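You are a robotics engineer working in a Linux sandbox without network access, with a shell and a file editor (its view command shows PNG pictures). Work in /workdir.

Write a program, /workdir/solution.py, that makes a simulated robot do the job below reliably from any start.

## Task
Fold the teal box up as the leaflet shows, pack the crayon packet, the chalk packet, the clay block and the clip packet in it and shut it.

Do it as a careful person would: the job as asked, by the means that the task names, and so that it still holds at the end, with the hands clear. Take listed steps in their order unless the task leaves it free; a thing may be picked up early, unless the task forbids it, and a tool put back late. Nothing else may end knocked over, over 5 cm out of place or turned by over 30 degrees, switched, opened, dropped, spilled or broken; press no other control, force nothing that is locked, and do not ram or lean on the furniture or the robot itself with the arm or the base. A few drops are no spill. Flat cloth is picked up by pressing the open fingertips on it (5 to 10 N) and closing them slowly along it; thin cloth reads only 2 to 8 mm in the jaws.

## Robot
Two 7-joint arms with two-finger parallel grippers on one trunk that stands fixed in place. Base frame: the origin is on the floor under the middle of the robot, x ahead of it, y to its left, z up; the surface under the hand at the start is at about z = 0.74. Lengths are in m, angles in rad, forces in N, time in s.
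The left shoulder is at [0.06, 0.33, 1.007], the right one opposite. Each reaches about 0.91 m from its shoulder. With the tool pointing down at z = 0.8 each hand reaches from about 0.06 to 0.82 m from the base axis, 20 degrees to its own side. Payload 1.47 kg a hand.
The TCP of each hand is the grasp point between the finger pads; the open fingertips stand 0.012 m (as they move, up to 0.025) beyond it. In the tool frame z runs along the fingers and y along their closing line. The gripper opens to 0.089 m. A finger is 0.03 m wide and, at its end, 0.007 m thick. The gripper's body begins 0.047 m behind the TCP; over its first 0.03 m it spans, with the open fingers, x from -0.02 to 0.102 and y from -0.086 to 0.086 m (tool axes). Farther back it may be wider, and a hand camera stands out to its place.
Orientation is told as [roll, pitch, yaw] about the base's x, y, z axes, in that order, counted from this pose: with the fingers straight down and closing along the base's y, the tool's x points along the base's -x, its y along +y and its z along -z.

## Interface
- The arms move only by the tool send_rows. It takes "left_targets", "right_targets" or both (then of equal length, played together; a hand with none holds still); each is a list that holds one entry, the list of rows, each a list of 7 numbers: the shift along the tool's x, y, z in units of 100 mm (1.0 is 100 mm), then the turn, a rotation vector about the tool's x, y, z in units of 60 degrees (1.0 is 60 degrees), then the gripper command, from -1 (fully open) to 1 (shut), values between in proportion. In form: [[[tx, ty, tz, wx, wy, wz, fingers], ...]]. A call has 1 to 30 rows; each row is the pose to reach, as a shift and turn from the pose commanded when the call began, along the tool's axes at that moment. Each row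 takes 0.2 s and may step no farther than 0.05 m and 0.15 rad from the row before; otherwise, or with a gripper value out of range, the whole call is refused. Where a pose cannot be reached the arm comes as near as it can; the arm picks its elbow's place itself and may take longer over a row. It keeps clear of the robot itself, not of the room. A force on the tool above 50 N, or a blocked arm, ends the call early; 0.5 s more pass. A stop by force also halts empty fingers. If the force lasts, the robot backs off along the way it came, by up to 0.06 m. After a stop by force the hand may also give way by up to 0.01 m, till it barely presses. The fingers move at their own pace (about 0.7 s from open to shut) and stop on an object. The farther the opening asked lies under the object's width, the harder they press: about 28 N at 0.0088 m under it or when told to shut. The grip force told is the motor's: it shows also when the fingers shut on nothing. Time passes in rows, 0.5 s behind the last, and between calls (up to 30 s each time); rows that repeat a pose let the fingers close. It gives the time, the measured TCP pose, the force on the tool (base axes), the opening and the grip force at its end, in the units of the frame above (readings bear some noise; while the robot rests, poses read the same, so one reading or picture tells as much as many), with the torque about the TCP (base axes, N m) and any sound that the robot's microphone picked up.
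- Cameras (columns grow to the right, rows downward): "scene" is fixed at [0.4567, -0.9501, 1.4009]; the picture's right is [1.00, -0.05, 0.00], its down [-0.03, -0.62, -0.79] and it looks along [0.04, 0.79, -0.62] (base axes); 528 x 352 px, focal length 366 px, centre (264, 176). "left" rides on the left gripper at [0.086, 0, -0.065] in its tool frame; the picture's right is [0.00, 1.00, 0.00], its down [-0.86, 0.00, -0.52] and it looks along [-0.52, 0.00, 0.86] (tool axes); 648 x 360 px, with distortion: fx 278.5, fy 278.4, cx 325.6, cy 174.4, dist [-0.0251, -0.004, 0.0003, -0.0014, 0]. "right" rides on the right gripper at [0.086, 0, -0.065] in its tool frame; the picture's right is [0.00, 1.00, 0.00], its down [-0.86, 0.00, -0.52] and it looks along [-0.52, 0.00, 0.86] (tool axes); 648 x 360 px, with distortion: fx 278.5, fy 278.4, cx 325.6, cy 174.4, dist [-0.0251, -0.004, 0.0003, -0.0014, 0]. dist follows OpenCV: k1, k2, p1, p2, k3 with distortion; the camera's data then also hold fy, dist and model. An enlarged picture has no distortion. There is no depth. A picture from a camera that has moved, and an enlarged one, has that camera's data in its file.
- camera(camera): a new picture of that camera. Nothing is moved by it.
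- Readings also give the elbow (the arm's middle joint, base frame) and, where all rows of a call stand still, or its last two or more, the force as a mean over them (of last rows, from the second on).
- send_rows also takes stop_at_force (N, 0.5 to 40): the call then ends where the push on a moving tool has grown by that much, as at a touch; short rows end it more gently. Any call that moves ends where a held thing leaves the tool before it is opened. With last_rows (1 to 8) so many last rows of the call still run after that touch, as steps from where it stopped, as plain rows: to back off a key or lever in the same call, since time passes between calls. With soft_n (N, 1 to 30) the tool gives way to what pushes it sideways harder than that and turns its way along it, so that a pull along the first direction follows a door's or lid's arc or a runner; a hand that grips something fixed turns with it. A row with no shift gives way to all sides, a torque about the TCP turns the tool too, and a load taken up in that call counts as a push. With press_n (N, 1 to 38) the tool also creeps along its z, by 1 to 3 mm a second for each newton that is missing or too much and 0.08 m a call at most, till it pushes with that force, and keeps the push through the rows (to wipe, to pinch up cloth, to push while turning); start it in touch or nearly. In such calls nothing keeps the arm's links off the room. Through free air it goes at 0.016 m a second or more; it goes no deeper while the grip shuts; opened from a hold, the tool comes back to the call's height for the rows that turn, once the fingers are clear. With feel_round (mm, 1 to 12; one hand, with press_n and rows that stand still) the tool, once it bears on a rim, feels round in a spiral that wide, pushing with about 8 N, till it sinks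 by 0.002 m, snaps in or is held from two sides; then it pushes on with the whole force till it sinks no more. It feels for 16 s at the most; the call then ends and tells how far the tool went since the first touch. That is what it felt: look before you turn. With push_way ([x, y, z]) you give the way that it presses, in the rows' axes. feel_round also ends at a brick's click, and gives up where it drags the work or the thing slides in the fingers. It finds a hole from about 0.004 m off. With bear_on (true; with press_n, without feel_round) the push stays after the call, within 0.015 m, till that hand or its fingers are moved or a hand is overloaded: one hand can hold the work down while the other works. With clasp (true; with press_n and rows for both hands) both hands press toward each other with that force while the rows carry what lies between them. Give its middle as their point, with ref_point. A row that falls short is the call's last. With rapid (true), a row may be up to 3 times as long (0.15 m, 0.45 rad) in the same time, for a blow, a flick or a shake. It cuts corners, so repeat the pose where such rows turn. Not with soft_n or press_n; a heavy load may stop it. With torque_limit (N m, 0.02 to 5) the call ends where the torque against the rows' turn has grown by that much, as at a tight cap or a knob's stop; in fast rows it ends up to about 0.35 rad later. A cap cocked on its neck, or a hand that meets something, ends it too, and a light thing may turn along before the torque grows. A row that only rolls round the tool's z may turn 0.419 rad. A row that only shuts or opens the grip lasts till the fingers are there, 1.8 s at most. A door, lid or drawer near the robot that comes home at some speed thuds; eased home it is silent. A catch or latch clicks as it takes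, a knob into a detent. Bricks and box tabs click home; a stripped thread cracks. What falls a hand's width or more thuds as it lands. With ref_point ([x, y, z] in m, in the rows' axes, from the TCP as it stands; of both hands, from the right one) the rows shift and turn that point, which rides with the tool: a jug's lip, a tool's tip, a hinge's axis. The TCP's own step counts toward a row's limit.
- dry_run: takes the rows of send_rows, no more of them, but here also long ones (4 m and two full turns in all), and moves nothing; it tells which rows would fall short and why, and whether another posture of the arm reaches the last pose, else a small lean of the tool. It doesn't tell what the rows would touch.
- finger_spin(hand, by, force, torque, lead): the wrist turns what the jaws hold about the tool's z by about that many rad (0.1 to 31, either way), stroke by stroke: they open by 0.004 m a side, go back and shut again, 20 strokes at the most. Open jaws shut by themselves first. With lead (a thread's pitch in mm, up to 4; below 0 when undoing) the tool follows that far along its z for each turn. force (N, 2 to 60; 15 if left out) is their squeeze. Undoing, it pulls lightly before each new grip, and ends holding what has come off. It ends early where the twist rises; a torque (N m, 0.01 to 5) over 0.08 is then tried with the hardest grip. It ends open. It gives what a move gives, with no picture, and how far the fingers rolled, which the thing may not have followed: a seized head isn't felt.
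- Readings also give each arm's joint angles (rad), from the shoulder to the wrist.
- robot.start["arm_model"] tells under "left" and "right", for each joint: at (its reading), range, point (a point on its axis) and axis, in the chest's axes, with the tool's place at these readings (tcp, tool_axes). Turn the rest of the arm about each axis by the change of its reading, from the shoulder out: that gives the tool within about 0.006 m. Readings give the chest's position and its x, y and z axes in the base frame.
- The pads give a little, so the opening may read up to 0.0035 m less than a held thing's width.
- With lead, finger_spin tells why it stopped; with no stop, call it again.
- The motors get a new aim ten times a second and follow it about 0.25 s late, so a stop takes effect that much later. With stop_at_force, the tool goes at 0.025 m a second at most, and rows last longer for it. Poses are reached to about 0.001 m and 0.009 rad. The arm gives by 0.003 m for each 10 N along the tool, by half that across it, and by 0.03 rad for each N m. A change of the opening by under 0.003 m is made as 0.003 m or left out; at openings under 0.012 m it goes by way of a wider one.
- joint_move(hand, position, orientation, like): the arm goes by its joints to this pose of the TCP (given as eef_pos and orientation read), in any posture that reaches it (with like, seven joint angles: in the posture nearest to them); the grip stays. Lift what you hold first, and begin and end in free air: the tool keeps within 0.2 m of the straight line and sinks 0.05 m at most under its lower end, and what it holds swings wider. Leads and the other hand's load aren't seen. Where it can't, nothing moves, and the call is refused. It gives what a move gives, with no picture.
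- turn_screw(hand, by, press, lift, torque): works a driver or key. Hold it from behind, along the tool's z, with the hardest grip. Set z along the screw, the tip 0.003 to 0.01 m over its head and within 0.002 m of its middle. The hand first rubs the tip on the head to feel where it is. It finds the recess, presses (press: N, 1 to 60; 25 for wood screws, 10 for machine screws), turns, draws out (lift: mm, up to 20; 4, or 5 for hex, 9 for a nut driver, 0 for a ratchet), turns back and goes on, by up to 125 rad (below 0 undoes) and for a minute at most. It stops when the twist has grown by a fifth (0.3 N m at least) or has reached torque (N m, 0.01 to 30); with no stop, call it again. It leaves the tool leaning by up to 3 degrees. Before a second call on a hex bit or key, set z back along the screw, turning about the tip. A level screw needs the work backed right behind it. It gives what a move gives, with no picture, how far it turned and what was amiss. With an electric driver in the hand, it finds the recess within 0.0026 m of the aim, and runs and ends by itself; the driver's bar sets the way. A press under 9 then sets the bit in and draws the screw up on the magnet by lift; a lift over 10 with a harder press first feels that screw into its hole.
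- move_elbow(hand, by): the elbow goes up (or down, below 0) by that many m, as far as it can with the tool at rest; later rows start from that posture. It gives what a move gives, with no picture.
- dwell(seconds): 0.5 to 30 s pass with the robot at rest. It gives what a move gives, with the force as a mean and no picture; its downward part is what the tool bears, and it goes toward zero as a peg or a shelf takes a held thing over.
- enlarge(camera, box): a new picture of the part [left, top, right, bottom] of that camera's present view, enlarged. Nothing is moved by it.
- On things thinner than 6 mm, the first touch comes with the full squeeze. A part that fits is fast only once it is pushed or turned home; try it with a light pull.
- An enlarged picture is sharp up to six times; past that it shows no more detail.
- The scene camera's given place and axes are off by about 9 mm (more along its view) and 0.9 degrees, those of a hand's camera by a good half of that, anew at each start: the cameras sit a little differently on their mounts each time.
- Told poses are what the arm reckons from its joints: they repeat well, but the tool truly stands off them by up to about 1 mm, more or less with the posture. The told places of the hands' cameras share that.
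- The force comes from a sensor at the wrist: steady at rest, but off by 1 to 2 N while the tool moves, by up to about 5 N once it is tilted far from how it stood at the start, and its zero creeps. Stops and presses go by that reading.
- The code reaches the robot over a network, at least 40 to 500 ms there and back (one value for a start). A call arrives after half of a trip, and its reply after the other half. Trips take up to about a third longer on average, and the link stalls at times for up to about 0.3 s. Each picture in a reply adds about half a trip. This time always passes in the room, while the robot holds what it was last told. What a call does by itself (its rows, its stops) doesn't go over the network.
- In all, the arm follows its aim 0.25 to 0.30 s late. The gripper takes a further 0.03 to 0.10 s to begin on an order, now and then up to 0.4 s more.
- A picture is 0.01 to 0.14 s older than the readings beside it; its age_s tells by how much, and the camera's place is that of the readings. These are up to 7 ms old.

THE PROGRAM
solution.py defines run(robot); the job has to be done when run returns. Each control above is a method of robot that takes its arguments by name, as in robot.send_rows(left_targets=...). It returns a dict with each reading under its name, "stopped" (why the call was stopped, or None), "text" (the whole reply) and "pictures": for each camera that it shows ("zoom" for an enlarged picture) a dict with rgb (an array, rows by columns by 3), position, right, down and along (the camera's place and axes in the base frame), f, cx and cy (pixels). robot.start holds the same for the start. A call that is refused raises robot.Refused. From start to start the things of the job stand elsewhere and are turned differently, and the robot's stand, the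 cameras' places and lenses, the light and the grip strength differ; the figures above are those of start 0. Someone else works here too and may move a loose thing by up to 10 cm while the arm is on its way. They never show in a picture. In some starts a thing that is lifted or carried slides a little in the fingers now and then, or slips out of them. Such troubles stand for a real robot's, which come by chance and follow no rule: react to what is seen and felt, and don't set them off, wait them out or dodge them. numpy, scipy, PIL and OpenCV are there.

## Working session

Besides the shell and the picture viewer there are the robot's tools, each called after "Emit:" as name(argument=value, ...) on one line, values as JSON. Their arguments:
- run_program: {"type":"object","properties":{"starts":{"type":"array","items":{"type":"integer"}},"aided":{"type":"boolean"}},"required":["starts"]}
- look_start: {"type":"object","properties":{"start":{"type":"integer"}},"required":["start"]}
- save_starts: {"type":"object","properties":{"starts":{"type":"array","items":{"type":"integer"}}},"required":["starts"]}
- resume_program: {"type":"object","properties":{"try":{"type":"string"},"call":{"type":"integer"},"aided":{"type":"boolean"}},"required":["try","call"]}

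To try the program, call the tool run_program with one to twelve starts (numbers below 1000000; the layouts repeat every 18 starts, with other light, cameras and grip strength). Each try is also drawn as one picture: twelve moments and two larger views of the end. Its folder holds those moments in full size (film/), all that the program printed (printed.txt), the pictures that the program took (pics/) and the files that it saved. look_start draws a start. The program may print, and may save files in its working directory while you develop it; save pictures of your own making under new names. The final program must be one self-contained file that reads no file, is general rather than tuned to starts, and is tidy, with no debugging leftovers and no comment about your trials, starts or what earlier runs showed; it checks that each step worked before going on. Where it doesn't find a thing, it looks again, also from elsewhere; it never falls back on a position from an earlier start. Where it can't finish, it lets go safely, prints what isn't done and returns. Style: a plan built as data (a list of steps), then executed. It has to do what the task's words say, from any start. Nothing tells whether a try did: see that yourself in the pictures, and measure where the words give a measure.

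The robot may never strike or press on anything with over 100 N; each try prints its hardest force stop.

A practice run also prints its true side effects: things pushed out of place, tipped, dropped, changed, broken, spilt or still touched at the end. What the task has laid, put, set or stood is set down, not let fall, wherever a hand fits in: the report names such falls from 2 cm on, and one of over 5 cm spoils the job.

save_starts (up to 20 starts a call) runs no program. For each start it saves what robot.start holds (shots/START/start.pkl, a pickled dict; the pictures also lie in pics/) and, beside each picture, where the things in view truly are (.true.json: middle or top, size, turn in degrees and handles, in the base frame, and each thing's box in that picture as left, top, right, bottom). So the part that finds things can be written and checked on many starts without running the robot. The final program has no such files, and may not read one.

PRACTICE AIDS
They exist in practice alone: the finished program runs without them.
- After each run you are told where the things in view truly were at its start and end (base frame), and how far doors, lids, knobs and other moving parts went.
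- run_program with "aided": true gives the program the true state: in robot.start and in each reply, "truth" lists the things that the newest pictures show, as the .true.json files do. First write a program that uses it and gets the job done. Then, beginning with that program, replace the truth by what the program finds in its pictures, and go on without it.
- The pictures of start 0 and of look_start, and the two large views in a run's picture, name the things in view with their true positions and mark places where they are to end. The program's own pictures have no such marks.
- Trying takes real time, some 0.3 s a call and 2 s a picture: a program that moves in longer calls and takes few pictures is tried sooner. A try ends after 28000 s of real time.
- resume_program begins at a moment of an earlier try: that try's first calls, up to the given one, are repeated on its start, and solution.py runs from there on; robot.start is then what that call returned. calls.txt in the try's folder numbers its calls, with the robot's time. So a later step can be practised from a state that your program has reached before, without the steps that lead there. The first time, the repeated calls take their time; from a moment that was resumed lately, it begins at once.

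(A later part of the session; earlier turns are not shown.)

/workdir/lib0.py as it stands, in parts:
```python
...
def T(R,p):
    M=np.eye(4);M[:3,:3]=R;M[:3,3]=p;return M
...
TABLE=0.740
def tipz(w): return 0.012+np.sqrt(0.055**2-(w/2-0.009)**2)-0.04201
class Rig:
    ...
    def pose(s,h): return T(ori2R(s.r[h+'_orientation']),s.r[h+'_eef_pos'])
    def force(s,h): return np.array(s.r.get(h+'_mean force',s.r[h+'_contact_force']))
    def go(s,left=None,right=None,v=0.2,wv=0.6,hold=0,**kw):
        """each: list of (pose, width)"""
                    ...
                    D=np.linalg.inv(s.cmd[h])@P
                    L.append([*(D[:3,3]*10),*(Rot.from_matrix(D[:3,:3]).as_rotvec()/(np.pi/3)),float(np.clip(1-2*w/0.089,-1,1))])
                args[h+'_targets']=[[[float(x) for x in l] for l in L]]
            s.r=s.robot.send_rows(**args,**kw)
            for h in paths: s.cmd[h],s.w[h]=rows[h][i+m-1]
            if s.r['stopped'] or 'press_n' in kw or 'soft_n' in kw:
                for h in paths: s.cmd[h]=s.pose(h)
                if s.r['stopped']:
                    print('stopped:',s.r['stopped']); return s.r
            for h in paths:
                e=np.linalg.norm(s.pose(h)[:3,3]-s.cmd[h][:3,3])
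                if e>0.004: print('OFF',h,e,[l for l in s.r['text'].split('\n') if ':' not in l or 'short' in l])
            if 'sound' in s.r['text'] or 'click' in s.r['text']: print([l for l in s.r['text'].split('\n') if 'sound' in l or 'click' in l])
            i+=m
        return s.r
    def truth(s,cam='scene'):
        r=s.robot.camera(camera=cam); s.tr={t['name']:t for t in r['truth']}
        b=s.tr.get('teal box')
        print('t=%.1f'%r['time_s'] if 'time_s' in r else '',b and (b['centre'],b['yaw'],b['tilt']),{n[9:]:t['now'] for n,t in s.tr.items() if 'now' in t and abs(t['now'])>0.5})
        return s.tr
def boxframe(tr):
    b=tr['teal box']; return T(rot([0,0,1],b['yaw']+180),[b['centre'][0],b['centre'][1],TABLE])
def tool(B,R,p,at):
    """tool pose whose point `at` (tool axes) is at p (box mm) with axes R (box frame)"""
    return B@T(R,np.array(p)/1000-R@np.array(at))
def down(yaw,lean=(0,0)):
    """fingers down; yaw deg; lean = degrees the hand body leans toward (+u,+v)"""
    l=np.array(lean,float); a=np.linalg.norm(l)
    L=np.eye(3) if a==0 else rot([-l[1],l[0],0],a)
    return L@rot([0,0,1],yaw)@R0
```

```bash
cd /workdir; python3 - <<'E'
s=open('lib0.py').read()
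s=s.replace("r=s.robot.camera(camera=cam); s.tr=","r=s.robot.camera(camera=cam) if cam else s.r; s.tr=").replace("print('stopped:',s.r['stopped'])","print('stopped:',s.r['stopped'][:50])")
s+='''
'''
open('lib0.py','w').write(s)
E
cat > body.py <<'E'
def run(robot):
    g=Rig(robot); tr=g.truth(); B=boxframe(tr); Bi=np.linalg.inv(B)
    def at(h,a):
        P=Bi@g.pose(h); return (P[:3,3]+P[:3,:3]@a)*1000
    def rep(tag,h,a):
        print(tag,h,at(h,a).round(1),'F',(B[:3,:3].T@g.force(h)).round(2))
    tip=np.array([0,0,tipz(0)])
    RL=down(90,(20,25))
    RR=down(-90,(0,0))
    pad=np.array([0,0.006,tipz(0)])
    g.go(left=[(tool(B,RL,[60,50,120],tip),0)],right=[(tool(B,RR,[-162,0,120],pad),0)])
    g.go(left=[(tool(B,RL,[60,50,15],tip),0)],right=[(tool(B,RR,[-162,0,10],pad),0)],hold=2)
    print(g.r.keys()); 
    g.go(left=[(tool(B,RL,[60,50,-5],tip),0)],stop_at_force=3,v=0.01)
    p=at('left',tip)
    g.go(left=[(tool(B,RL,p-[0,0,5],tip),0)],hold=2,v=0.01)
    rep('press','left',tip)
    g.go(right=[(tool(B,RR,[-162,0,-5],pad),None)],stop_at_force=2,v=0.01)
    rep('touch','right',pad)
    z=at('right',pad)[2]
    for u in np.arange(-158,-151.9,1.0):
        g.go(right=[(tool(B,RR,[u,0,z],pad),None)],hold=2,v=0.01)
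        rep(u,'right',pad)
        if (B[:3,:3].T@g.force('right'))[0]<-5: break
    u0=u
    rep('left','left',tip)
    cam=None if 'truth' in g.r else 'scene'
    g.truth(cam)
    for a in (1,2,4,6,10,20,30,45,60,75,90):
        A=np.radians(a); r=-101.5-u0
        g.go(right=[(tool(B,RR,[-101.5-r*np.cos(A),0,z+r*np.sin(A)*(1 if a<35 else 0.8)],pad),None)],hold=2,v=0.03)
        rep(a,'right',pad); g.truth(cam)
    g.go(right=[(tool(B,RR,[-155,0,45],pad),None)],hold=2,v=0.03)
    g.truth(); robot.dwell(seconds=10); g.truth()
E
cat lib0.py body.py > solution.py
```

```text
(no output)
```

Emit:
run_program(starts=[7], aided=true)

```text
start 7: the program ran to its end; ended at 48 s after 28 calls; force stops 0; side effects: art box is still touched; picture: runs/007_start7/film.png
truly, at the start (base frame, m): teal box middle [0.507, -0.209, 0.741], turned -177.0 degrees; crayon packet middle [0.619, 0.173, 0.757], turned 141.0 degrees; teal box inside top [0.507, -0.211, 0.743], turned -177.0 degrees; chalk packet middle [0.549, 0.23, 0.759], turned 141.0 degrees; clay block middle [0.537, 0.072, 0.758], turned 141.0 degrees; clip packet middle [0.467, 0.129, 0.758], turned 141.0 degrees; order board middle [0.543, 0.151, 0.744], turned 141.0 degrees; teal box right side middle [0.379, -0.216, 0.741], turned to -0.0 degrees (shut 90.0, open 0.0); teal box right front ear middle [0.373, -0.103, 0.742], turned to -0.0 degrees (shut 90.0, open 0.0); teal box front wall middle [0.501, -0.096, 0.742], turned to -0.0 degrees (shut 90.0, open 0.0); teal box right back ear middle [0.385, -0.328, 0.741], turned to 0.0 degrees (shut 90.0, open 0.0); teal box wall top middle [0.5, -0.066, 0.741], turned to 0.0 degrees (shut 90.0, open 0.0); teal box back wall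 middle [0.512, -0.322, 0.742], turned to 0.0 degrees (shut 90.0, open 0.0); teal box inner wall middle [0.498, -0.037, 0.741], turned to 0.0 degrees (shut 90.0, open 0.0); teal box left side middle [0.635, -0.203, 0.741], turned to -0.0 degrees (shut 90.0, open 0.0); teal box left front ear middle [0.629, -0.09, 0.742], turned to -0.0 degrees (shut 90.0, open 0.0)
truly, at the end (base frame, m): teal box middle [0.51, -0.209, 0.741], turned -177.0 degrees; crayon packet middle [0.619, 0.173, 0.757], turned 141.0 degrees; teal box inside top [0.51, -0.211, 0.743], turned -177.0 degrees; chalk packet middle [0.549, 0.23, 0.759], turned 141.0 degrees; clay block middle [0.537, 0.072, 0.758], turned 141.0 degrees; clip packet middle [0.467, 0.129, 0.758], turned 141.0 degrees; teal box right side middle [0.382, -0.216, 0.741], turned to -0.0 degrees (shut 90.0, open 0.0); teal box left front ear middle [0.632, -0.09, 0.742], turned to 0.0 degrees (shut 90.0, open 0.0); teal box front wall middle [0.504, -0.096, 0.741], turned to 0.0 degrees (shut 90.0, open 0.0); teal box left side middle [0.638, -0.203, 0.742], turned to 0.0 degrees (shut 90.0, open 0.0); teal box wall top middle [0.503, -0.066, 0.742], turned to -0.0 degrees (shut 90.0, open 0.0); teal box inner wall middle [0.501, -0.037, 0.742], turned to -0.0 degrees (shut 90.0, open 0.0); teal box right back ear middle [0.388, -0.328, 0.742], turned to 0.0 degrees (shut 90.0, open 0.0); teal box right front ear middle [0.376, -0.103, 0.742], turned to 0.0 degrees (shut 90.0, open 0.0); teal box left back ear middle [0.643, -0.315, 0.742], turned to 0.0 degrees (shut 90.0, open 0.0); teal box back wall middle [0.516, -0.322, 0.741], turned to 0.0 degrees (shut 90.0, open 0.0)
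truly, parts that move: teal box right side turns from 90 (shut) to 0 (open) degrees: -0 at the start, -0 to 0.6 on the way, -0 at the end; teal box right front ear turns from 90 (shut) to 0 (open) degrees: -0 at the start, -0 to -0 on the way, 0 at the end; teal box front wall turns from 90 (shut) to 0 (open) degrees: -0 at the start, -0 to -0 on the way, 0 at the end; teal box right back ear turns from 90 (shut) to 0 (open) degrees: 0 at the start, 0 to 0 on the way, 0 at the end; teal box wall top turns from 90 (shut) to 0 (open) degrees: 0 at the start, 0 to 0 on the way, -0 at the end; teal box back wall turns from 90 (shut) to 0 (open) degrees: 0 at the start, 0 to 0 on the way, 0 at the end; teal box inner wall turns from 90 (shut) to 0 (open) degrees: 0 at the start, 0 to 0 on the way, -0 at the end; teal box left side turns from 90 (shut) to 0 (open) degrees: -0 at the start, -0 to -0 on the way, 0 at the end
0.741], -177.0, 0) {}
dict_keys(['stopped', 'text', 'time_s', 'left_eef_pos', 'left_orientation', 'left_contact_force', 'left_mean force', 'left_torque', 'left_gripper_width', 'left_grip_force', 'left_joint angles', 'left_elbow', 'right_eef_pos', 'right_orientation', 'right_contact_force', 'right_mean force', 'right_torque', 'right_gripper_width', 'right_grip_force', 'right_joint angles', 'right_elbow', "left joints allow a turn about the tool's z of", "right joints allow a turn about the tool's z of", 'chest position', 'chest axes', 'truth', 'pictures'])
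stopped: stopped in row 6 (left hand): the force on the too
OFF left 0.004242898245640787 []
press left [59.7 49.7  8.3] F [-1.55  1.15  5.84]
stopped: stopped in row 7 (right hand): the force on the to
touch right [-163.     0.1    0.2] F [-0.11 -0.09  0.1 ]
-158.0 right [-157.5   -0.9    0.1] F [-0.15 -0.06  0.07]
-157.0 right [-156.4   -0.2    0.1] F [-0.37 -0.15  0.19]
-156.0 right [-155.7   -0.6    0.2] F [-0.25 -0.15  0.08]
-155.0 right [-154.9   -1.1    0.1] F [-0.67 -0.04  0.01]
-154.0 right [-153.8   -0.8    0. ] F [-1.76 -0.79  0.52]
-153.0 right [-152.9   -0.4    0.2] F [-2.2  -0.7   0.75]
-152.0 right [-152.4   -0.9    0.2] F [-2.12 -0.15  0.13]
left left [60.3 49.8  8.9] F [ 1.52 -0.29  1.6 ]
t=19.3 ([0.509, -0.209, 0.741], -177.0, 0) {}
1 right [-151.9   -0.6    1.1] F [-1.88 -0.37 -0.32]
t=20.5 ([0.51, -0.209, 0.741], -177.0, 0) {'right side': 0.6}
2 right [-150.9   -0.6    2.2] F [0.05 0.78 1.25]
t=21.7 ([0.51, -0.209, 0.741], -177.0, 0) {}
4 right [-150.9   -0.7    3.3] F [-0.01 -0.01 -0.08]
t=22.9 ([0.51, -0.209, 0.741], -177.0, 0) {}
6 right [-150.9   -0.7    5.5] F [ 0.03  0.03 -0.09]
t=24.1 ([0.51, -0.209, 0.741], -177.0, 0) {}
10 right [-151.2   -0.9    8.7] F [-0.21 -0.1   0.  ]
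t=25.3 ([0.51, -0.209, 0.741], -177.0, 0) {}
20 right [-148.5   -0.8   17.4] F [-0.08  0.01 -0.21]
t=26.6 ([0.51, -0.209, 0.741], -177.0, 0) {}
30 right [-144.9   -0.9   25.2] F [-0.   -0.07  0.01]
t=28.0 ([0.51, -0.209, 0.741], -177.0, 0) {}
45 right [-136.3   -0.6   28.3] F [ 0.04  0.01 -0.12]
t=29.4 ([0.51, -0.209, 0.741], -177.0, 0) {}
60 right [-125.9   -0.5   34.9] F [-0.17 -0.26 -0.06]
t=31.0 ([0.51, -0.209, 0.741], -177.0, 0) {}
75 right [-114.5   -0.7   39. ] F [-0.19 -0.07  0.04]
t=32.6 ([0.51, -0.209, 0.741], -177.0, 0) {}
90 right [-101.3   -0.4   40.5] F [-0.13 -0.   -0.25]
t=34.2 ([0.51, -0.209, 0.741], -177.0, 0) {}
 ([0.51, -0.209, 0.741], -177.0, 0) {}
 ([0.51, -0.209, 0.741], -177.0, 0) {}
```

```bash
cd /workdir; d=$(ls -d runs/*/ | tail -1); head -12 $d/printed.txt
```

```text
 ([0.507, -0.209, 0.741], -177.0, 0) {}
dict_keys(['stopped', 'text', 'time_s', 'left_eef_pos', 'left_orientation', 'left_contact_force', 'left_mean force', 'left_torque', 'left_gripper_width', 'left_grip_force', 'left_joint angles', 'left_elbow', 'right_eef_pos', 'right_orientation', 'right_contact_force', 'right_mean force', 'right_torque', 'right_gripper_width', 'right_grip_force', 'right_joint angles', 'right_elbow', "left joints allow a turn about the tool's z of", "right joints allow a turn about the tool's z of", 'chest position', 'chest axes', 'truth', 'pictures'])
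stopped: stopped in row 6 (left hand): the force on the too
OFF left 0.004242898245640787 []
press left [59.7 49.7  8.3] F [-1.55  1.15  5.84]
stopped: stopped in row 7 (right hand): the force on the to
touch right [-163.     0.1    0.2] F [-0.11 -0.09  0.1 ]
-158.0 right [-157.5   -0.9    0.1] F [-0.15 -0.06  0.07]
-157.0 right [-156.4   -0.2    0.1] F [-0.37 -0.15  0.19]
-156.0 right [-155.7   -0.6    0.2] F [-0.25 -0.15  0.08]
-155.0 right [-154.9   -1.1    0.1] F [-0.67 -0.04  0.01]
-154.0 right [-153.8   -0.8    0. ] F [-1.76 -0.79  0.52]
```

```bash
cd /workdir; cat >> lib0.py <<'E'
class X(Rig):
    def setup(s):
        s.B=boxframe(s.truth()); s.Bi=np.linalg.inv(s.B)
    def at(s,h,a):
        P=s.Bi@s.pose(h); return (P[:3,3]+P[:3,:3]@a)*1000
    def F(s,h): return s.B[:3,:3].T@s.force(h)
    def rep(s,tag,h,a):
        print(tag,h,s.at(h,a).round(1),'F',s.F(h).round(2),end=' '); s.truth(None)
    def to(s,h,R,pts,a,w=None,**kw):
        return s.go(**{h:[(tool(s.B,R,p,a),w) for p in pts]},**kw)
    def way(s,h,d):
        return [float(x) for x in s.cmd[h][:3,:3].T@s.B[:3,:3]@np.array(d,float)]
E
cat > body.py <<'E'
def run(robot):
    g=X(robot); g.setup()
    tip=np.array([0,0,tipz(0)])
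    RL=down(90,(20,25))
    RR=down(-90,(0,0))
    pad=np.array([0,0.006,tipz(0)])
    g.go(left=[(tool(g.B,RL,[60,50,120],tip),0)],right=[(tool(g.B,RR,[-162,0,120],pad),0)])
    g.go(left=[(tool(g.B,RL,[60,50,12],tip),0)],right=[(tool(g.B,RR,[-162,0,10],pad),0)])
    g.go(left=[(None,0)],hold=10,press_n=30,bear_on=True,push_way=g.way('left',[0,0,-1]))
    g.rep('press','left',tip)
    for name,R,a,w,N in (('outer',down(-90),pad,0,5),('narrow',down(0),np.array([-0.016,0,tipz(0)]),0,5),('pad',down(-90,(-3,0)),np.array([0,-0.0445,tipz(.089)]),.089,5)):
        print('==',name)
        g.to('right',R,[[-160,0,25],[-160,0,5]],a,w)
        g.to('right',R,[[-160,0,-5]],a,stop_at_force=2,v=0.01)
        g.rep('touch','right',a)
        z=g.at('right',a)[2]
        g.go(right=[(None,None)],hold=8,press_n=N,push_way=g.way('right',[1,0,0]))
        g.rep('push','right',a)
        p=g.at('right',a)
        g.to('right',R,[p+[0,0,8]],a,v=0.005,press_n=N,push_way=g.way('right',[1,0,0]))
        g.rep('lift','right',a)
        g.rep('left','left',tip)
        if g.tr['teal box right side']['now']>5: break
        g.to('right',R,[g.at('right',a)+[0,0,20]],a)
E
cat lib0.py body.py > solution.py
```

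```text
(no output)
```

Emit:
run_program(starts=[7], aided=true)

```text
start 7: the program ran to its end; ended at 15 s after 8 calls; force stops 0; side effects: art box is still touched; picture: runs/008_start7/film.png
truly, at the start (base frame, m): teal box middle [0.507, -0.209, 0.741], turned -177.0 degrees; crayon packet middle [0.619, 0.173, 0.757], turned 141.0 degrees; teal box inside top [0.507, -0.211, 0.743], turned -177.0 degrees; chalk packet middle [0.549, 0.23, 0.759], turned 141.0 degrees; clay block middle [0.537, 0.072, 0.758], turned 141.0 degrees; clip packet middle [0.467, 0.129, 0.758], turned 141.0 degrees; order board middle [0.543, 0.151, 0.744], turned 141.0 degrees; teal box right side middle [0.379, -0.216, 0.741], turned to -0.0 degrees (shut 90.0, open 0.0); teal box right front ear middle [0.373, -0.103, 0.742], turned to -0.0 degrees (shut 90.0, open 0.0); teal box front wall middle [0.501, -0.096, 0.742], turned to -0.0 degrees (shut 90.0, open 0.0); teal box right back ear middle [0.385, -0.328, 0.741], turned to 0.0 degrees (shut 90.0, open 0.0); teal box wall top middle [0.5, -0.066, 0.741], turned to 0.0 degrees (shut 90.0, open 0.0); teal box back wall middle [0.512, -0.322, 0.742], turned to 0.0 degrees (shut 90.0, open 0.0); teal box inner wall middle [0.498, -0.037, 0.741], turned to 0.0 degrees (shut 90.0, open 0.0); teal box left side middle [0.635, -0.203, 0.741], turned to -0.0 degrees (shut 90.0, open 0.0); teal box left front ear middle [0.629, -0.09, 0.742], turned to -0.0 degrees (shut 90.0, open 0.0)
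truly, at the end (base frame, m): teal box middle [0.51, -0.211, 0.741], turned -177.0 degrees; crayon packet middle [0.619, 0.173, 0.757], turned 141.0 degrees; teal box inside top [0.51, -0.213, 0.743], turned -177.0 degrees; chalk packet middle [0.549, 0.23, 0.759], turned 141.0 degrees; clay block middle [0.537, 0.072, 0.758], turned 141.0 degrees; clip packet middle [0.467, 0.129, 0.758], turned 141.0 degrees; teal box right side middle [0.382, -0.218, 0.745], turned to 6.5 degrees (shut 90.0, open 0.0); teal box left front ear middle [0.632, -0.093, 0.742], turned to 0.0 degrees (shut 90.0, open 0.0); teal box left side middle [0.638, -0.205, 0.741], turned to 0.0 degrees (shut 90.0, open 0.0); teal box front wall middle [0.504, -0.098, 0.741], turned to 0.0 degrees (shut 90.0, open 0.0); teal box wall top middle [0.503, -0.068, 0.742], turned to -0.0 degrees (shut 90.0, open 0.0); teal box right front ear middle [0.376, -0.105, 0.745], turned to 0.0 degrees (shut 90.0, open 0.0); teal box right back ear middle [0.388, -0.33, 0.745], turned to 0.1 degrees (shut 90.0, open 0.0); teal box inner wall middle [0.501, -0.039, 0.742], turned to -0.0 degrees (shut 90.0, open 0.0); teal box left back ear middle [0.643, -0.317, 0.742], turned to 0.0 degrees (shut 90.0, open 0.0); teal box back wall middle [0.515, -0.325, 0.742], turned to 0.0 degrees (shut 90.0, open 0.0)
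truly, parts that move: teal box right side turns from 90 (shut) to 0 (open) degrees: -0 at the start, -0 to 6.5 on the way, 6.5 at the end; teal box right front ear turns from 90 (shut) to 0 (open) degrees: -0 at the start, -0 to -0 on the way, 0 at the end; teal box front wall turns from 90 (shut) to 0 (open) degrees: -0 at the start, -0 to -0 on the way, 0 at the end; teal box right back ear turns from 90 (shut) to 0 (open) degrees: 0 at the start, 0 to 0.1 on the way, 0.1 at the end; teal box wall top turns from 90 (shut) to 0 (open) degrees: 0 at the start, 0 to 0 on the way, -0 at the end; teal box back wall turns from 90 (shut) to 0 (open) degrees: 0 at the start, 0 to 0 on the way, 0 at the end; teal box inner wall turns from 90 (shut) to 0 (open) degrees: 0 at the start, 0 to 0 on the way, -0 at the end; teal box left side turns from 90 (shut) to 0 (open) degrees: -0 at the start, -0 to -0 on the way, 0 at the end
 ([0.507, -0.209, 0.741], -177.0, 0) {}
press left [61.5 47.3  7.9] F [-6.18  6.18 23.09] t=7.6 ([0.508, -0.21, 0.741], -177.0, 0) {}
== outer
stopped: stopped in row 5 (right hand): the force on the to
touch right [-160.5    0.4    0.2] F [-0.9   0.05  1.6 ] t=10.4 ([0.508, -0.211, 0.741], -177.0, 0) {}
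push right [-152.4   -0.7    0.1] F [-2.3  -0.19  1.53] t=12.8 ([0.509, -0.211, 0.741], -177.0, 0) {}
lift right [-151.4   -0.8    6.8] F [-4.08 -1.39 -1.3 ] t=15.0 ([0.51, -0.211, 0.741], -177.0, 0) {'right side': 6.5}
left left [63.  46.6  7.7] F [-6.09  6.03 29.7 ] t=15.0 ([0.51, -0.211, 0.741], -177.0, 0) {'right side': 6.5}
```

```bash
cd /workdir; cat runs/008_start7/calls.txt; cat > body.py <<'E'
def run(robot):
    g=X(robot); g.setup()
    tip=np.array([0,0,tipz(0)])
    R=down(-90)
    a=np.array([0,0.006,tipz(0)])
    g.rep('start','right',a)
    p=g.at('right',a); r=53
    def arc(t): return np.array([p[0]+r*(np.cos(np.radians(6.5))-np.cos(np.radians(t))),p[1],p[2]+r*(np.sin(np.radians(t))-np.sin(np.radians(6.5)))])
    g.to('right',R,[arc(t) for t in range(8,21,2)],a,v=0.02,press_n=4,push_way=g.way('right',[1,0,0]))
    g.rep('20','right',a)
    g.to('right',R,[arc(t) for t in range(22,41,2)],a,v=0.02,press_n=3,push_way=g.way('right',[1,0,0]))
    g.rep('40','right',a)
    z=g.at('right',a)[2]
    for u in (-132,-125,-115,-103):
        g.to('right',R,[[u,0,z]],a,v=0.03,hold=2); g.rep(u,'right',a)
    for u in (-106,-110,-115,-120,-130,-145):
        g.to('right',R,[[u,0,z]],a,v=0.03,hold=2); g.rep(u,'right',a)
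    for i in range(3):
        g.r=robot.dwell(seconds=10); g.truth(None)
    g.rep('left','left',tip)
    robot.camera(camera='right'); robot.camera(camera='left')
E
cat lib0.py body.py > solution.py
```

```text
1 0.0 s camera
2 3.7 s send_rows
3 4.8 s send_rows
4 7.6 s send_rows
5 8.8 s send_rows
6 10.4 s send_rows
7 12.8 s send_rows
8 15.0 s send_rows
```

Emit:
resume_program(try="008_start7", call=8, aided=true)

```text
start 7: the program ran to its end; ended at 65 s after 18 calls; force stops 0; side effects: art box is still touched; picture: runs/009_start7/film.png
truly, at the start (base frame, m): teal box middle [0.507, -0.209, 0.741], turned -177.0 degrees; crayon packet middle [0.619, 0.173, 0.757], turned 141.0 degrees; teal box inside top [0.507, -0.211, 0.743], turned -177.0 degrees; chalk packet middle [0.549, 0.23, 0.759], turned 141.0 degrees; clay block middle [0.537, 0.072, 0.758], turned 141.0 degrees; clip packet middle [0.467, 0.129, 0.758], turned 141.0 degrees; order board middle [0.543, 0.151, 0.744], turned 141.0 degrees; teal box right side middle [0.379, -0.216, 0.741], turned to -0.0 degrees (shut 90.0, open 0.0); teal box right front ear middle [0.373, -0.103, 0.742], turned to -0.0 degrees (shut 90.0, open 0.0); teal box front wall middle [0.501, -0.096, 0.742], turned to -0.0 degrees (shut 90.0, open 0.0); teal box right back ear middle [0.385, -0.328, 0.741], turned to 0.0 degrees (shut 90.0, open 0.0); teal box wall top middle [0.5, -0.066, 0.741], turned to 0.0 degrees (shut 90.0, open 0.0); teal box back wall middle [0.512, -0.322, 0.742], turned to 0.0 degrees (shut 90.0, open 0.0); teal box inner wall middle [0.498, -0.037, 0.741], turned to 0.0 degrees (shut 90.0, open 0.0); teal box left side middle [0.635, -0.203, 0.741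], turned to -0.0 degrees (shut 90.0, open 0.0); teal box left front ear middle [0.629, -0.09, 0.742], turned to -0.0 degrees (shut 90.0, open 0.0)
truly, at the end (base frame, m): teal box middle [0.511, -0.212, 0.741], turned -177.0 degrees; crayon packet middle [0.619, 0.173, 0.757], turned 141.0 degrees; teal box inside top [0.511, -0.214, 0.743], turned -177.0 degrees; chalk packet middle [0.549, 0.23, 0.759], turned 141.0 degrees; clay block middle [0.537, 0.072, 0.758], turned 141.0 degrees; clip packet middle [0.467, 0.129, 0.758], turned 141.0 degrees; teal box right side middle [0.383, -0.218, 0.742], turned to 0.3 degrees (shut 90.0, open 0.0); teal box left front ear middle [0.633, -0.094, 0.742], turned to 0.0 degrees (shut 90.0, open 0.0); teal box left side middle [0.639, -0.206, 0.741], turned to 0.0 degrees (shut 90.0, open 0.0); teal box front wall middle [0.505, -0.099, 0.742], turned to 0.0 degrees (shut 90.0, open 0.0); teal box wall top middle [0.504, -0.069, 0.742], turned to -0.0 degrees (shut 90.0, open 0.0); teal box right front ear middle [0.378, -0.106, 0.742], turned to 0.0 degrees (shut 90.0, open 0.0); teal box right back ear middle [0.388, -0.331, 0.742], turned to 0.1 degrees (shut 90.0, open 0.0); teal box inner wall middle [0.503, -0.04, 0.742], turned to -0.0 degrees (shut 90.0, open 0.0); teal box left back ear middle [0.644, -0.319, 0.742], turned to 0.0 degrees (shut 90.0, open 0.0); teal box back wall middle [0.516, -0.325, 0.742], turned to 0.0 degrees (shut 90.0, open 0.0)
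truly, parts that move: teal box right side turns from 90 (shut) to 0 (open) degrees: -0 at the start, -0 to 6.5 on the way, 0.3 at the end; teal box right front ear turns from 90 (shut) to 0 (open) degrees: -0 at the start, -0 to -0 on the way, 0 at the end; teal box front wall turns from 90 (shut) to 0 (open) degrees: -0 at the start, -0 to -0 on the way, 0 at the end; teal box right back ear turns from 90 (shut) to 0 (open) degrees: 0 at the start, 0 to 0.1 on the way, 0.1 at the end; teal box wall top turns from 90 (shut) to 0 (open) degrees: 0 at the start, 0 to 0 on the way, -0 at the end; teal box back wall turns from 90 (shut) to 0 (open) degrees: 0 at the start, 0 to 0 on the way, 0 at the end; teal box inner wall turns from 90 (shut) to 0 (open) degrees: 0 at the start, 0 to 0 on the way, -0 at the end; teal box left side turns from 90 (shut) to 0 (open) degrees: -0 at the start, -0 to -0 on the way, 0 at the end
 ([0.51, -0.211, 0.741], -177.0, 0) {'right side': 6.5}
start right [-154.2    1.5    6.7] F [-4.08 -1.39 -1.3 ] t=15.0 ([0.51, -0.211, 0.741], -177.0, 0) {'right side': 6.5}
20 right [-139.4    1.8   21.1] F [-0.3   0.02  0.  ] t=17.0 ([0.51, -0.211, 0.741], -177.0, 0) {}
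40 right [-128.7    1.9   33.9] F [-0.18  0.31  0.1 ] t=20.0 ([0.51, -0.212, 0.741], -177.0, 0) {}
-132 right [-131.3   -0.1   33.9] F [-0.15  0.02 -0.08] t=21.2 ([0.51, -0.212, 0.741], -177.0, 0) {}
-125 right [-124.5   -0.3   33.8] F [-0.05  0.09  0.01] t=22.6 ([0.51, -0.212, 0.741], -177.0, 0) {}
-115 right [-114.6   -0.5   33.7] F [-0.1  -0.02 -0.06] t=24.0 ([0.51, -0.212, 0.741], -177.0, 0) {}
-103 right [-102.5   -0.2   34.1] F [-0.16  0.12  0.08] t=25.4 ([0.51, -0.212, 0.741], -177.0, 0) {}
-106 right [-105.2   -0.3   33.8] F [-0.13  0.03 -0.27] t=26.6 ([0.51, -0.212, 0.741], -177.0, 0) {}
-110 right [-109.3   -0.3   34.2] F [-0.17 -0.04  0.14] t=27.7 ([0.51, -0.212, 0.741], -177.0, 0) {}
-115 right [-114.8   -0.4   33.5] F [-0.07 -0.15  0.1 ] t=28.9 ([0.51, -0.212, 0.741], -177.0, 0) {}
-120 right [-119.7    0.1   33.8] F [-0.17  0.03 -0.04] t=30.1 ([0.51, -0.212, 0.741], -177.0, 0) {}
-130 right [-129.1   -0.1   33.6] F [-0.13 -0.02  0.15] t=31.5 ([0.51, -0.212, 0.741], -177.0, 0) {}
-145 right [-144.7   -0.2   33.4] F [-0.11 -0.13 -0.11] t=33.1 ([0.51, -0.212, 0.741], -177.0, 0) {}
t=43.6 ([0.511, -0.212, 0.741], -177.0, 0) {}
t=54.2 ([0.511, -0.212, 0.741], -177.0, 0) {}
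t=64.7 ([0.511, -0.212, 0.741], -177.0, 0) {}
left left [61.4 47.6  7.7] F [-3.68  3.1  28.17] t=64.7 ([0.511, -0.212, 0.741], -177.0, 0) {}
```

```bash
cd /workdir; cat > body.py <<'E'
def run(robot):
    g=X(robot); g.setup()
    tip=np.array([0,0,tipz(0)])
    R=down(-90)
    a=np.array([0,0.006,tipz(0)])
    g.rep('start','right',a)
    p=g.at('right',a); r=53
    def arc(t): return np.array([p[0]+r*(1-np.cos(np.radians(t))),p[1],p[2]+r*(np.sin(np.radians(t)))])
    g.to('right',R,[arc(t) for t in [0]*5+[0.5,1,2,3,4.5,6,8,10,12,14,16,18,20,22.5,25,27.5,30,32.5,35,37.5,40,42,44,45,45]],a,v=0.05,press_n=6,push_way=g.way('right',[1,0,0]))
    g.rep('45','right',a)
    if g.tr['teal box right side']['now']<5: return
    u,_,z=g.at('right',a)
    for u in [x for x in (-132,-125,-115,-108,-103) if x>u]:
        g.to('right',R,[[u,0,z]],a,v=0.03,hold=2); g.rep(u,'right',a)
    for u in (-106,-110,-115,-120,-130,-145,-160):
        g.to('right',R,[[u,0,z]],a,v=0.03,hold=2); g.rep(u,'right',a)
    for i in range(2):
        g.r=robot.dwell(seconds=5); g.truth(None)
    g.rep('left','left',tip)
    robot.camera(camera='right'); robot.camera(camera='left')
E
cat lib0.py body.py > solution.py
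```

```text
(no output)
```

Emit:
resume_program(try="008_start7", call=7, aided=true)

```text
start 7: the program ran to its end; ended at 19 s after 2 calls; force stops 0; side effects: art box is still touched; picture: runs/010_start7/film.png
truly, at the start (base frame, m): teal box middle [0.507, -0.209, 0.741], turned -177.0 degrees; crayon packet middle [0.619, 0.173, 0.757], turned 141.0 degrees; teal box inside top [0.507, -0.211, 0.743], turned -177.0 degrees; chalk packet middle [0.549, 0.23, 0.759], turned 141.0 degrees; clay block middle [0.537, 0.072, 0.758], turned 141.0 degrees; clip packet middle [0.467, 0.129, 0.758], turned 141.0 degrees; order board middle [0.543, 0.151, 0.744], turned 141.0 degrees; teal box right side middle [0.379, -0.216, 0.741], turned to -0.0 degrees (shut 90.0, open 0.0); teal box right front ear middle [0.373, -0.103, 0.742], turned to -0.0 degrees (shut 90.0, open 0.0); teal box front wall middle [0.501, -0.096, 0.742], turned to -0.0 degrees (shut 90.0, open 0.0); teal box right back ear middle [0.385, -0.328, 0.741], turned to 0.0 degrees (shut 90.0, open 0.0); teal box wall top middle [0.5, -0.066, 0.741], turned to 0.0 degrees (shut 90.0, open 0.0); teal box back wall middle [0.512, -0.322, 0.742], turned to 0.0 degrees (shut 90.0, open 0.0); teal box inner wall middle [0.498, -0.037, 0.741], turned to 0.0 degrees (shut 90.0, open 0.0); teal box left side middle [0.635, -0.203, 0.741], turned to -0.0 degrees (shut 90.0, open 0.0); teal box left front ear middle [0.629, -0.09, 0.742], turned to -0.0 degrees (shut 90.0, open 0.0)
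truly, at the end (base frame, m): teal box middle [0.511, -0.212, 0.741], turned -177.0 degrees; crayon packet middle [0.619, 0.173, 0.757], turned 141.0 degrees; teal box inside top [0.511, -0.214, 0.743], turned -177.0 degrees; chalk packet middle [0.549, 0.23, 0.759], turned 141.0 degrees; clay block middle [0.537, 0.072, 0.758], turned 141.0 degrees; clip packet middle [0.467, 0.129, 0.758], turned 141.0 degrees; teal box right side middle [0.383, -0.219, 0.742], turned to -0.0 degrees (shut 90.0, open 0.0); teal box left front ear middle [0.632, -0.093, 0.742], turned to 0.0 degrees (shut 90.0, open 0.0); teal box left side middle [0.639, -0.205, 0.741], turned to 0.0 degrees (shut 90.0, open 0.0); teal box front wall middle [0.505, -0.099, 0.741], turned to 0.0 degrees (shut 90.0, open 0.0); teal box wall top middle [0.503, -0.069, 0.742], turned to -0.0 degrees (shut 90.0, open 0.0); teal box right front ear middle [0.377, -0.106, 0.742], turned to 0.0 degrees (shut 90.0, open 0.0); teal box right back ear middle [0.389, -0.331, 0.742], turned to 0.1 degrees (shut 90.0, open 0.0); teal box inner wall middle [0.502, -0.04, 0.742], turned to -0.0 degrees (shut 90.0, open 0.0); teal box back wall middle [0.516, -0.325, 0.742], turned to 0.0 degrees (shut 90.0, open 0.0); teal box left back ear middle [0.644, -0.318, 0.742], turned to 0.0 degrees (shut 90.0, open 0.0)
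truly, parts that move: teal box right side turns from 90 (shut) to 0 (open) degrees: -0 at the start, -0 to -0 on the way, -0 at the end; teal box right front ear turns from 90 (shut) to 0 (open) degrees: -0 at the start, -0 to -0 on the way, 0 at the end; teal box front wall turns from 90 (shut) to 0 (open) degrees: -0 at the start, -0 to -0 on the way, 0 at the end; teal box right back ear turns from 90 (shut) to 0 (open) degrees: 0 at the start, 0 to 0.1 on the way, 0.1 at the end; teal box wall top turns from 90 (shut) to 0 (open) degrees: 0 at the start, 0 to 0 on the way, -0 at the end; teal box back wall turns from 90 (shut) to 0 (open) degrees: 0 at the start, 0 to 0 on the way, 0 at the end; teal box inner wall turns from 90 (shut) to 0 (open) degrees: 0 at the start, 0 to 0 on the way, -0 at the end; teal box left side turns from 90 (shut) to 0 (open) degrees: -0 at the start, -0 to -0 on the way, 0 at the end
 ([0.509, -0.211, 0.741], -177.0, 0) {}
start right [-154.2    1.3    0.2] F [-2.3  -0.19  1.53] t=12.8 ([0.509, -0.211, 0.741], -177.0, 0) {}
45 right [-99.4   1.8  37.8] F [-0.31 -0.18 -0.1 ] t=19.4 ([0.511, -0.212, 0.741], -177.0, 0) {}
```

```bash
cd /workdir; cat > body.py <<'E'
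def run(robot):
    g=X(robot); g.setup()
    g.B=T(np.eye(3),[0.40,0.33,TABLE]); g.Bi=np.linalg.inv(g.B)
    tip=np.array([0,0,tipz(0)])
    for yaw in (0,90):
      for t in (0,8,16,30,45,60):
        R=down(yaw,(0,t))
        h=(7 if yaw==0 else 16)*np.sin(np.radians(t))+(6 if t>40 else 0)+(10 if t>50 and yaw==0 else 0)
        g.to('left',R,[[0,0,h+25],[0,0,h+3]],tip,0)
        g.to('left',R,[[0,0,-5]],tip,0,stop_at_force=2,v=0.005)
        p=g.at('left',tip); print(yaw,t,p.round(2),g.F('left').round(2),end=' ')
        g.to('left',R,[p-[0,0,2]],tip,0,v=0.005,hold=2)
        print(g.at('left',tip).round(2),g.F('left').round(2),g.r['left_torque'],end=' ')
        if t==0:
            g.to('left',R,[p-[0,0,2]],tip,0,v=0.005,hold=4)
            print(g.at('left',tip).round(2),g.F('left').round(2),end=' ')
            g.go(right=[(None,None)],hold=4)
            print(g.at('left',tip).round(2),g.F('left').round(2),end=' ')
            g.go(right=[(None,None)],hold=4)
            print(g.at('left',tip).round(2),g.F('left').round(2),end=' ')
        print()
        g.to('left',R,[[0,0,h+25]],tip,0)
        print('   free',(g.at('left',tip)-[0,0,h+25]).round(2))
E
cat lib0.py body.py > solution.py
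```

```text
(no output)
```

Emit:
run_program(starts=[7], aided=true)

```text
start 7: the program ran to its end; ended at 85 s after 55 calls; force stops 0; side effects: none; picture: runs/011_start7/film.png
truly, at the start (base frame, m): teal box middle [0.507, -0.209, 0.741], turned -177.0 degrees; crayon packet middle [0.619, 0.173, 0.757], turned 141.0 degrees; teal box inside top [0.507, -0.211, 0.743], turned -177.0 degrees; chalk packet middle [0.549, 0.23, 0.759], turned 141.0 degrees; clay block middle [0.537, 0.072, 0.758], turned 141.0 degrees; clip packet middle [0.467, 0.129, 0.758], turned 141.0 degrees; order board middle [0.543, 0.151, 0.744], turned 141.0 degrees; teal box right side middle [0.379, -0.216, 0.741], turned to -0.0 degrees (shut 90.0, open 0.0); teal box right front ear middle [0.373, -0.103, 0.742], turned to -0.0 degrees (shut 90.0, open 0.0); teal box front wall middle [0.501, -0.096, 0.742], turned to -0.0 degrees (shut 90.0, open 0.0); teal box right back ear middle [0.385, -0.328, 0.741], turned to 0.0 degrees (shut 90.0, open 0.0); teal box wall top middle [0.5, -0.066, 0.741], turned to 0.0 degrees (shut 90.0, open 0.0); teal box back wall middle [0.512, -0.322, 0.742], turned to 0.0 degrees (shut 90.0, open 0.0); teal box inner wall middle [0.498, -0.037, 0.741], turned to 0.0 degrees (shut 90.0, open 0.0); teal box left side middle [0.635, -0.203, 0.741], turned to -0.0 degrees (shut 90.0, open 0.0); teal box left front ear middle [0.629, -0.09, 0.742], turned to -0.0 degrees (shut 90.0, open 0.0)
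truly, at the end (base frame, m): teal box middle [0.507, -0.209, 0.741], turned -177.0 degrees; crayon packet middle [0.619, 0.173, 0.757], turned 141.0 degrees; teal box inside top [0.507, -0.211, 0.743], turned -177.0 degrees; chalk packet middle [0.549, 0.23, 0.759], turned 141.0 degrees; clay block middle [0.537, 0.072, 0.758], turned 141.0 degrees; clip packet middle [0.467, 0.129, 0.758], turned 141.0 degrees; order board middle [0.543, 0.151, 0.744], turned 141.0 degrees; teal box right side middle [0.379, -0.216, 0.741], turned to -0.0 degrees (shut 90.0, open 0.0); teal box right front ear middle [0.373, -0.103, 0.742], turned to -0.0 degrees (shut 90.0, open 0.0); teal box front wall middle [0.501, -0.096, 0.742], turned to -0.0 degrees (shut 90.0, open 0.0); teal box right back ear middle [0.385, -0.328, 0.741], turned to 0.0 degrees (shut 90.0, open 0.0); teal box wall top middle [0.5, -0.066, 0.741], turned to 0.0 degrees (shut 90.0, open 0.0); teal box back wall middle [0.512, -0.322, 0.742], turned to 0.0 degrees (shut 90.0, open 0.0); teal box inner wall middle [0.498, -0.037, 0.741], turned to 0.0 degrees (shut 90.0, open 0.0); teal box left side middle [0.635, -0.203, 0.741], turned to -0.0 degrees (shut 90.0, open 0.0); teal box left front ear middle [0.629, -0.09, 0.742], turned to -0.0 degrees (shut 90.0, open 0.0)
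truly, parts that move: teal box right side turns from 90 (shut) to 0 (open) degrees: -0 at the start, -0 to -0 on the way, -0 at the end; teal box right front ear turns from 90 (shut) to 0 (open) degrees: -0 at the start, -0 to -0 on the way, -0 at the end; teal box front wall turns from 90 (shut) to 0 (open) degrees: -0 at the start, -0 to -0 on the way, -0 at the end; teal box right back ear turns from 90 (shut) to 0 (open) degrees: 0 at the start, 0 to 0 on the way, 0 at the end; teal box wall top turns from 90 (shut) to 0 (open) degrees: 0 at the start, 0 to 0 on the way, 0 at the end; teal box back wall turns from 90 (shut) to 0 (open) degrees: 0 at the start, 0 to 0 on the way, 0 at the end; teal box inner wall turns from 90 (shut) to 0 (open) degrees: 0 at the start, 0 to 0 on the way, 0 at the end; teal box left side turns from 90 (shut) to 0 (open) degrees: -0 at the start, -0 to -0 on the way, -0 at the end
}
stopped: stopped in row 5 (left hand): the force on the too
0 0 [0.3  0.2  0.05] [ 0.7 -0.7  1.3] [0.3  0.2  0.05] [-1.55  0.36  7.03] [0.05, 0.06, 0.0] [0.3  0.2  0.05] [-1.54  0.28  6.94] [0.3  0.2  0.05] [-1.54  0.27  6.94] [0.3  0.2  0.05] [-1.53  0.28  6.96] 
   free [-0.4  -0.15 -0.05]
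stopped: stopped in row 5 (left hand): the force on the too
0 8 [ 0.19 -0.19  0.68] [ 0.1  0.1 -0.2] [ 0.15 -0.36  0.6 ] [-1.98  0.77  6.16] [0.02, 0.03, -0.01] 
   free [-0.75 -0.   -0.37]
stopped: stopped in row 6 (left hand): the force on the too
0 16 [-0.19  0.28  1.1 ] [0.1 0.2 0. ] [-0.19  0.18  1.  ] [-1.73  0.56  5.64] [-0.02, 0.07, 0.0] 
   free [-0.89  0.38 -0.43]
stopped: stopped in row 7 (left hand): the force on the too
0 30 [-0.22 -0.14  2.07] [ 0.   0.2 -0.5] [-0.18 -0.19  1.98] [-0.95  0.18  5.14] [-0.1, 0.12, -0.03] 
   free [-0.39 -0.11 -0.27]
stopped: stopped in row 13 (left hand): the force on the to
0 45 [ 0.1  -0.22  3.03] [ 0.1  0.1 -0.6] [ 0.05 -0.31  3.22] [-1.19 -0.75  4.57] [-0.13, 0.03, -0.01] 
   free [-0.7   0.34  0.21]
stopped: stopped in row 15 (left hand): the force on the to
0 60 [-0.24  0.55 12.76] [-0.1  0.  -0.5] [-0.44  0.64 12.21] [-2.04  0.06  3.59] [0.13, 0.04, 0.13] 
   free [-0.07 -0.09  0.19]
stopped: stopped in row 5 (left hand): the force on the too
90 0 [ 0.15 -0.1   0.15] [0.1 0.  0.1] [ 0.25 -0.18  0.05] [-1.59  0.76  5.83] [0.01, 0.07, -0.02] [ 0.25 -0.18  0.05] [-1.61  0.75  5.8 ] [ 0.25 -0.18  0.05] [-1.6   0.73  5.78] [ 0.25 -0.18  0.05] [-1.59  0.69  5.78] 
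   free [-0.53 -0.68 -0.45]
stopped: stopped in row 6 (left hand): the force on the too
90 8 [-0.34  0.21  1.88] [ 0.2  0.1 -0.2] [-0.28  0.09  1.89] [-2.    0.88  5.68] [0.09, 0.08, 0.0] 
   free [0.31 0.3  0.08]
stopped: stopped in row 6 (left hand): the force on the too
90 16 [ 0.24 -0.37  4.02] [ 0.1  0.  -0.4] [ 0.34 -0.47  3.92] [-1.64  0.5   5.18] [0.04, 0.07, 0.01] 
   free [-0.29 -0.32 -0.31]
stopped: stopped in row 6 (left hand): the force on the too
90 30 [0.58 0.41 7.18] [ 0.3  0.2 -0.6] [0.55 0.41 7.08] [-1.26  0.43  4.88] [-0.05, 0.07, -0.02] 
   free [-0.27  0.35 -0.14]
stopped: stopped in row 13 (left hand): the force on the to
90 45 [-0.02 -0.11 10.11] [-0.1  0.2 -0.5] [ 0.09 -0.06 10.17] [-0.88  0.41  4.88] [-0.13, 0.04, -0.03] 
   free [-1.04 -0.01  0.1 ]
stopped: stopped in row 12 (left hand): the force on the to
90 60 [-0.15 -0.18 12.52] [-0.1  0.2 -0.6] [-0.21 -0.3  12.37] [-0.67  0.45  4.8 ] [-0.16, 0.03, -0.02] 
   free [0.26 0.54 0.05]
```

```bash
cd /workdir; d=$(ls -d runs/*/ | tail -1); grep -v stopped $d/printed.txt
```

```text
 ([0.507, -0.209, 0.741], -177.0, 0) {}
0 0 [0.3  0.2  0.05] [ 0.7 -0.7  1.3] [0.3  0.2  0.05] [-1.55  0.36  7.03] [0.05, 0.06, 0.0] [0.3  0.2  0.05] [-1.54  0.28  6.94] [0.3  0.2  0.05] [-1.54  0.27  6.94] [0.3  0.2  0.05] [-1.53  0.28  6.96] 
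   free [-0.4  -0.15 -0.05]
0 8 [ 0.19 -0.19  0.68] [ 0.1  0.1 -0.2] [ 0.15 -0.36  0.6 ] [-1.98  0.77  6.16] [0.02, 0.03, -0.01] 
   free [-0.75 -0.   -0.37]
0 16 [-0.19  0.28  1.1 ] [0.1 0.2 0. ] [-0.19  0.18  1.  ] [-1.73  0.56  5.64] [-0.02, 0.07, 0.0] 
   free [-0.89  0.38 -0.43]
0 30 [-0.22 -0.14  2.07] [ 0.   0.2 -0.5] [-0.18 -0.19  1.98] [-0.95  0.18  5.14] [-0.1, 0.12, -0.03] 
   free [-0.39 -0.11 -0.27]
0 45 [ 0.1  -0.22  3.03] [ 0.1  0.1 -0.6] [ 0.05 -0.31  3.22] [-1.19 -0.75  4.57] [-0.13, 0.03, -0.01] 
   free [-0.7   0.34  0.21]
0 60 [-0.24  0.55 12.76] [-0.1  0.  -0.5] [-0.44  0.64 12.21] [-2.04  0.06  3.59] [0.13, 0.04, 0.13] 
   free [-0.07 -0.09  0.19]
90 0 [ 0.15 -0.1   0.15] [0.1 0.  0.1] [ 0.25 -0.18  0.05] [-1.59  0.76  5.83] [0.01, 0.07, -0.02] [ 0.25 -0.18  0.05] [-1.61  0.75  5.8 ] [ 0.25 -0.18  0.05] [-1.6   0.73  5.78] [ 0.25 -0.18  0.05] [-1.59  0.69  5.78] 
   free [-0.53 -0.68 -0.45]
90 8 [-0.34  0.21  1.88] [ 0.2  0.1 -0.2] [-0.28  0.09  1.89] [-2.    0.88  5.68] [0.09, 0.08, 0.0] 
   free [0.31 0.3  0.08]
90 16 [ 0.24 -0.37  4.02] [ 0.1  0.  -0.4] [ 0.34 -0.47  3.92] [-1.64  0.5   5.18] [0.04, 0.07, 0.01] 
   free [-0.29 -0.32 -0.31]
90 30 [0.58 0.41 7.18] [ 0.3  0.2 -0.6] [0.55 0.41 7.08] [-1.26  0.43  4.88] [-0.05, 0.07, -0.02] 
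   free [-0.27  0.35 -0.14]
90 45 [-0.02 -0.11 10.11] [-0.1  0.2 -0.5] [ 0.09 -0.06 10.17] [-0.88  0.41  4.88] [-0.13, 0.04, -0.03] 
   free [-1.04 -0.01  0.1 ]
90 60 [-0.15 -0.18 12.52] [-0.1  0.2 -0.6] [-0.21 -0.3  12.37] [-0.67  0.45  4.8 ] [-0.16, 0.03, -0.02] 
   free [0.26 0.54 0.05]
```

```bash
cd /workdir; sed -i "s/print('stopped:',s.r\['stopped'\]\[:50\]); return s.r/(None if 'as much as was asked' in s.r['stopped'] else print('stopped:',s.r['stopped'])); return s.r/" lib0.py; cat > body.py <<'E'
def run(robot):
    g=X(robot); g.setup()
    tip=np.array([0,0,tipz(0)])
    RL=down(90,(0,0))
    RR=down(-90,(0,0))
    pad=np.array([0,0.006,tipz(0)])
    g.go(left=[(tool(g.B,RL,[85,50,120],tip),0)],right=[(tool(g.B,RR,[-162,0,120],pad),0)])
    g.go(left=[(tool(g.B,RL,[85,50,6],tip),0)],right=[(tool(g.B,RR,[-162,0,10],pad),0)])
    g.go(left=[(None,0)],hold=12,press_n=35,bear_on=True)
    g.rep('press','left',tip)
    for name,R,a,w in (('outer',down(-90),pad,0),('narrow',down(0),np.array([-0.016,0,tipz(0)]),0),('pad',down(-90,(-3,0)),np.array([0,-0.0445,tipz(.089)]),.089)):
        print('==',name)
        g.to('right',R,[[-160,0,25],[-160,0,4]],a,w)
        g.to('right',R,[[-160,0,-5]],a,stop_at_force=2,v=0.01)
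        g.rep('touch','right',a)
        for z in (0.3,1.0,1.7,2.4):
            g.to('right',R,[[-158,0,z]],a,v=0.02)
            g.to('right',R,[[-148,0,z]],a,v=0.005,stop_at_force=2)
            g.rep(z,'right',a)
        g.to('right',R,[[-158,0,0.3]],a,v=0.02)
        g.to('right',R,[[-148,0,0.3]],a,v=0.005,stop_at_force=2)
        p=g.at('right',a); p[2]=0.3
        for d in (1,2,3):
            g.to('right',R,[p+[d,0,0]],a,v=0.01,hold=1); g.rep(('in',d),'right',a)
        for z in (1,2,3,4,6,8):
            g.to('right',R,[p+[d,0,z]],a,v=0.01,hold=1); g.rep(('up',z),'right',a)
        g.to('right',R,[[-165,0,10]],a)
        g.rep('left','left',tip)
E
cat lib0.py body.py > solution.py
```

```text
(no output)
```

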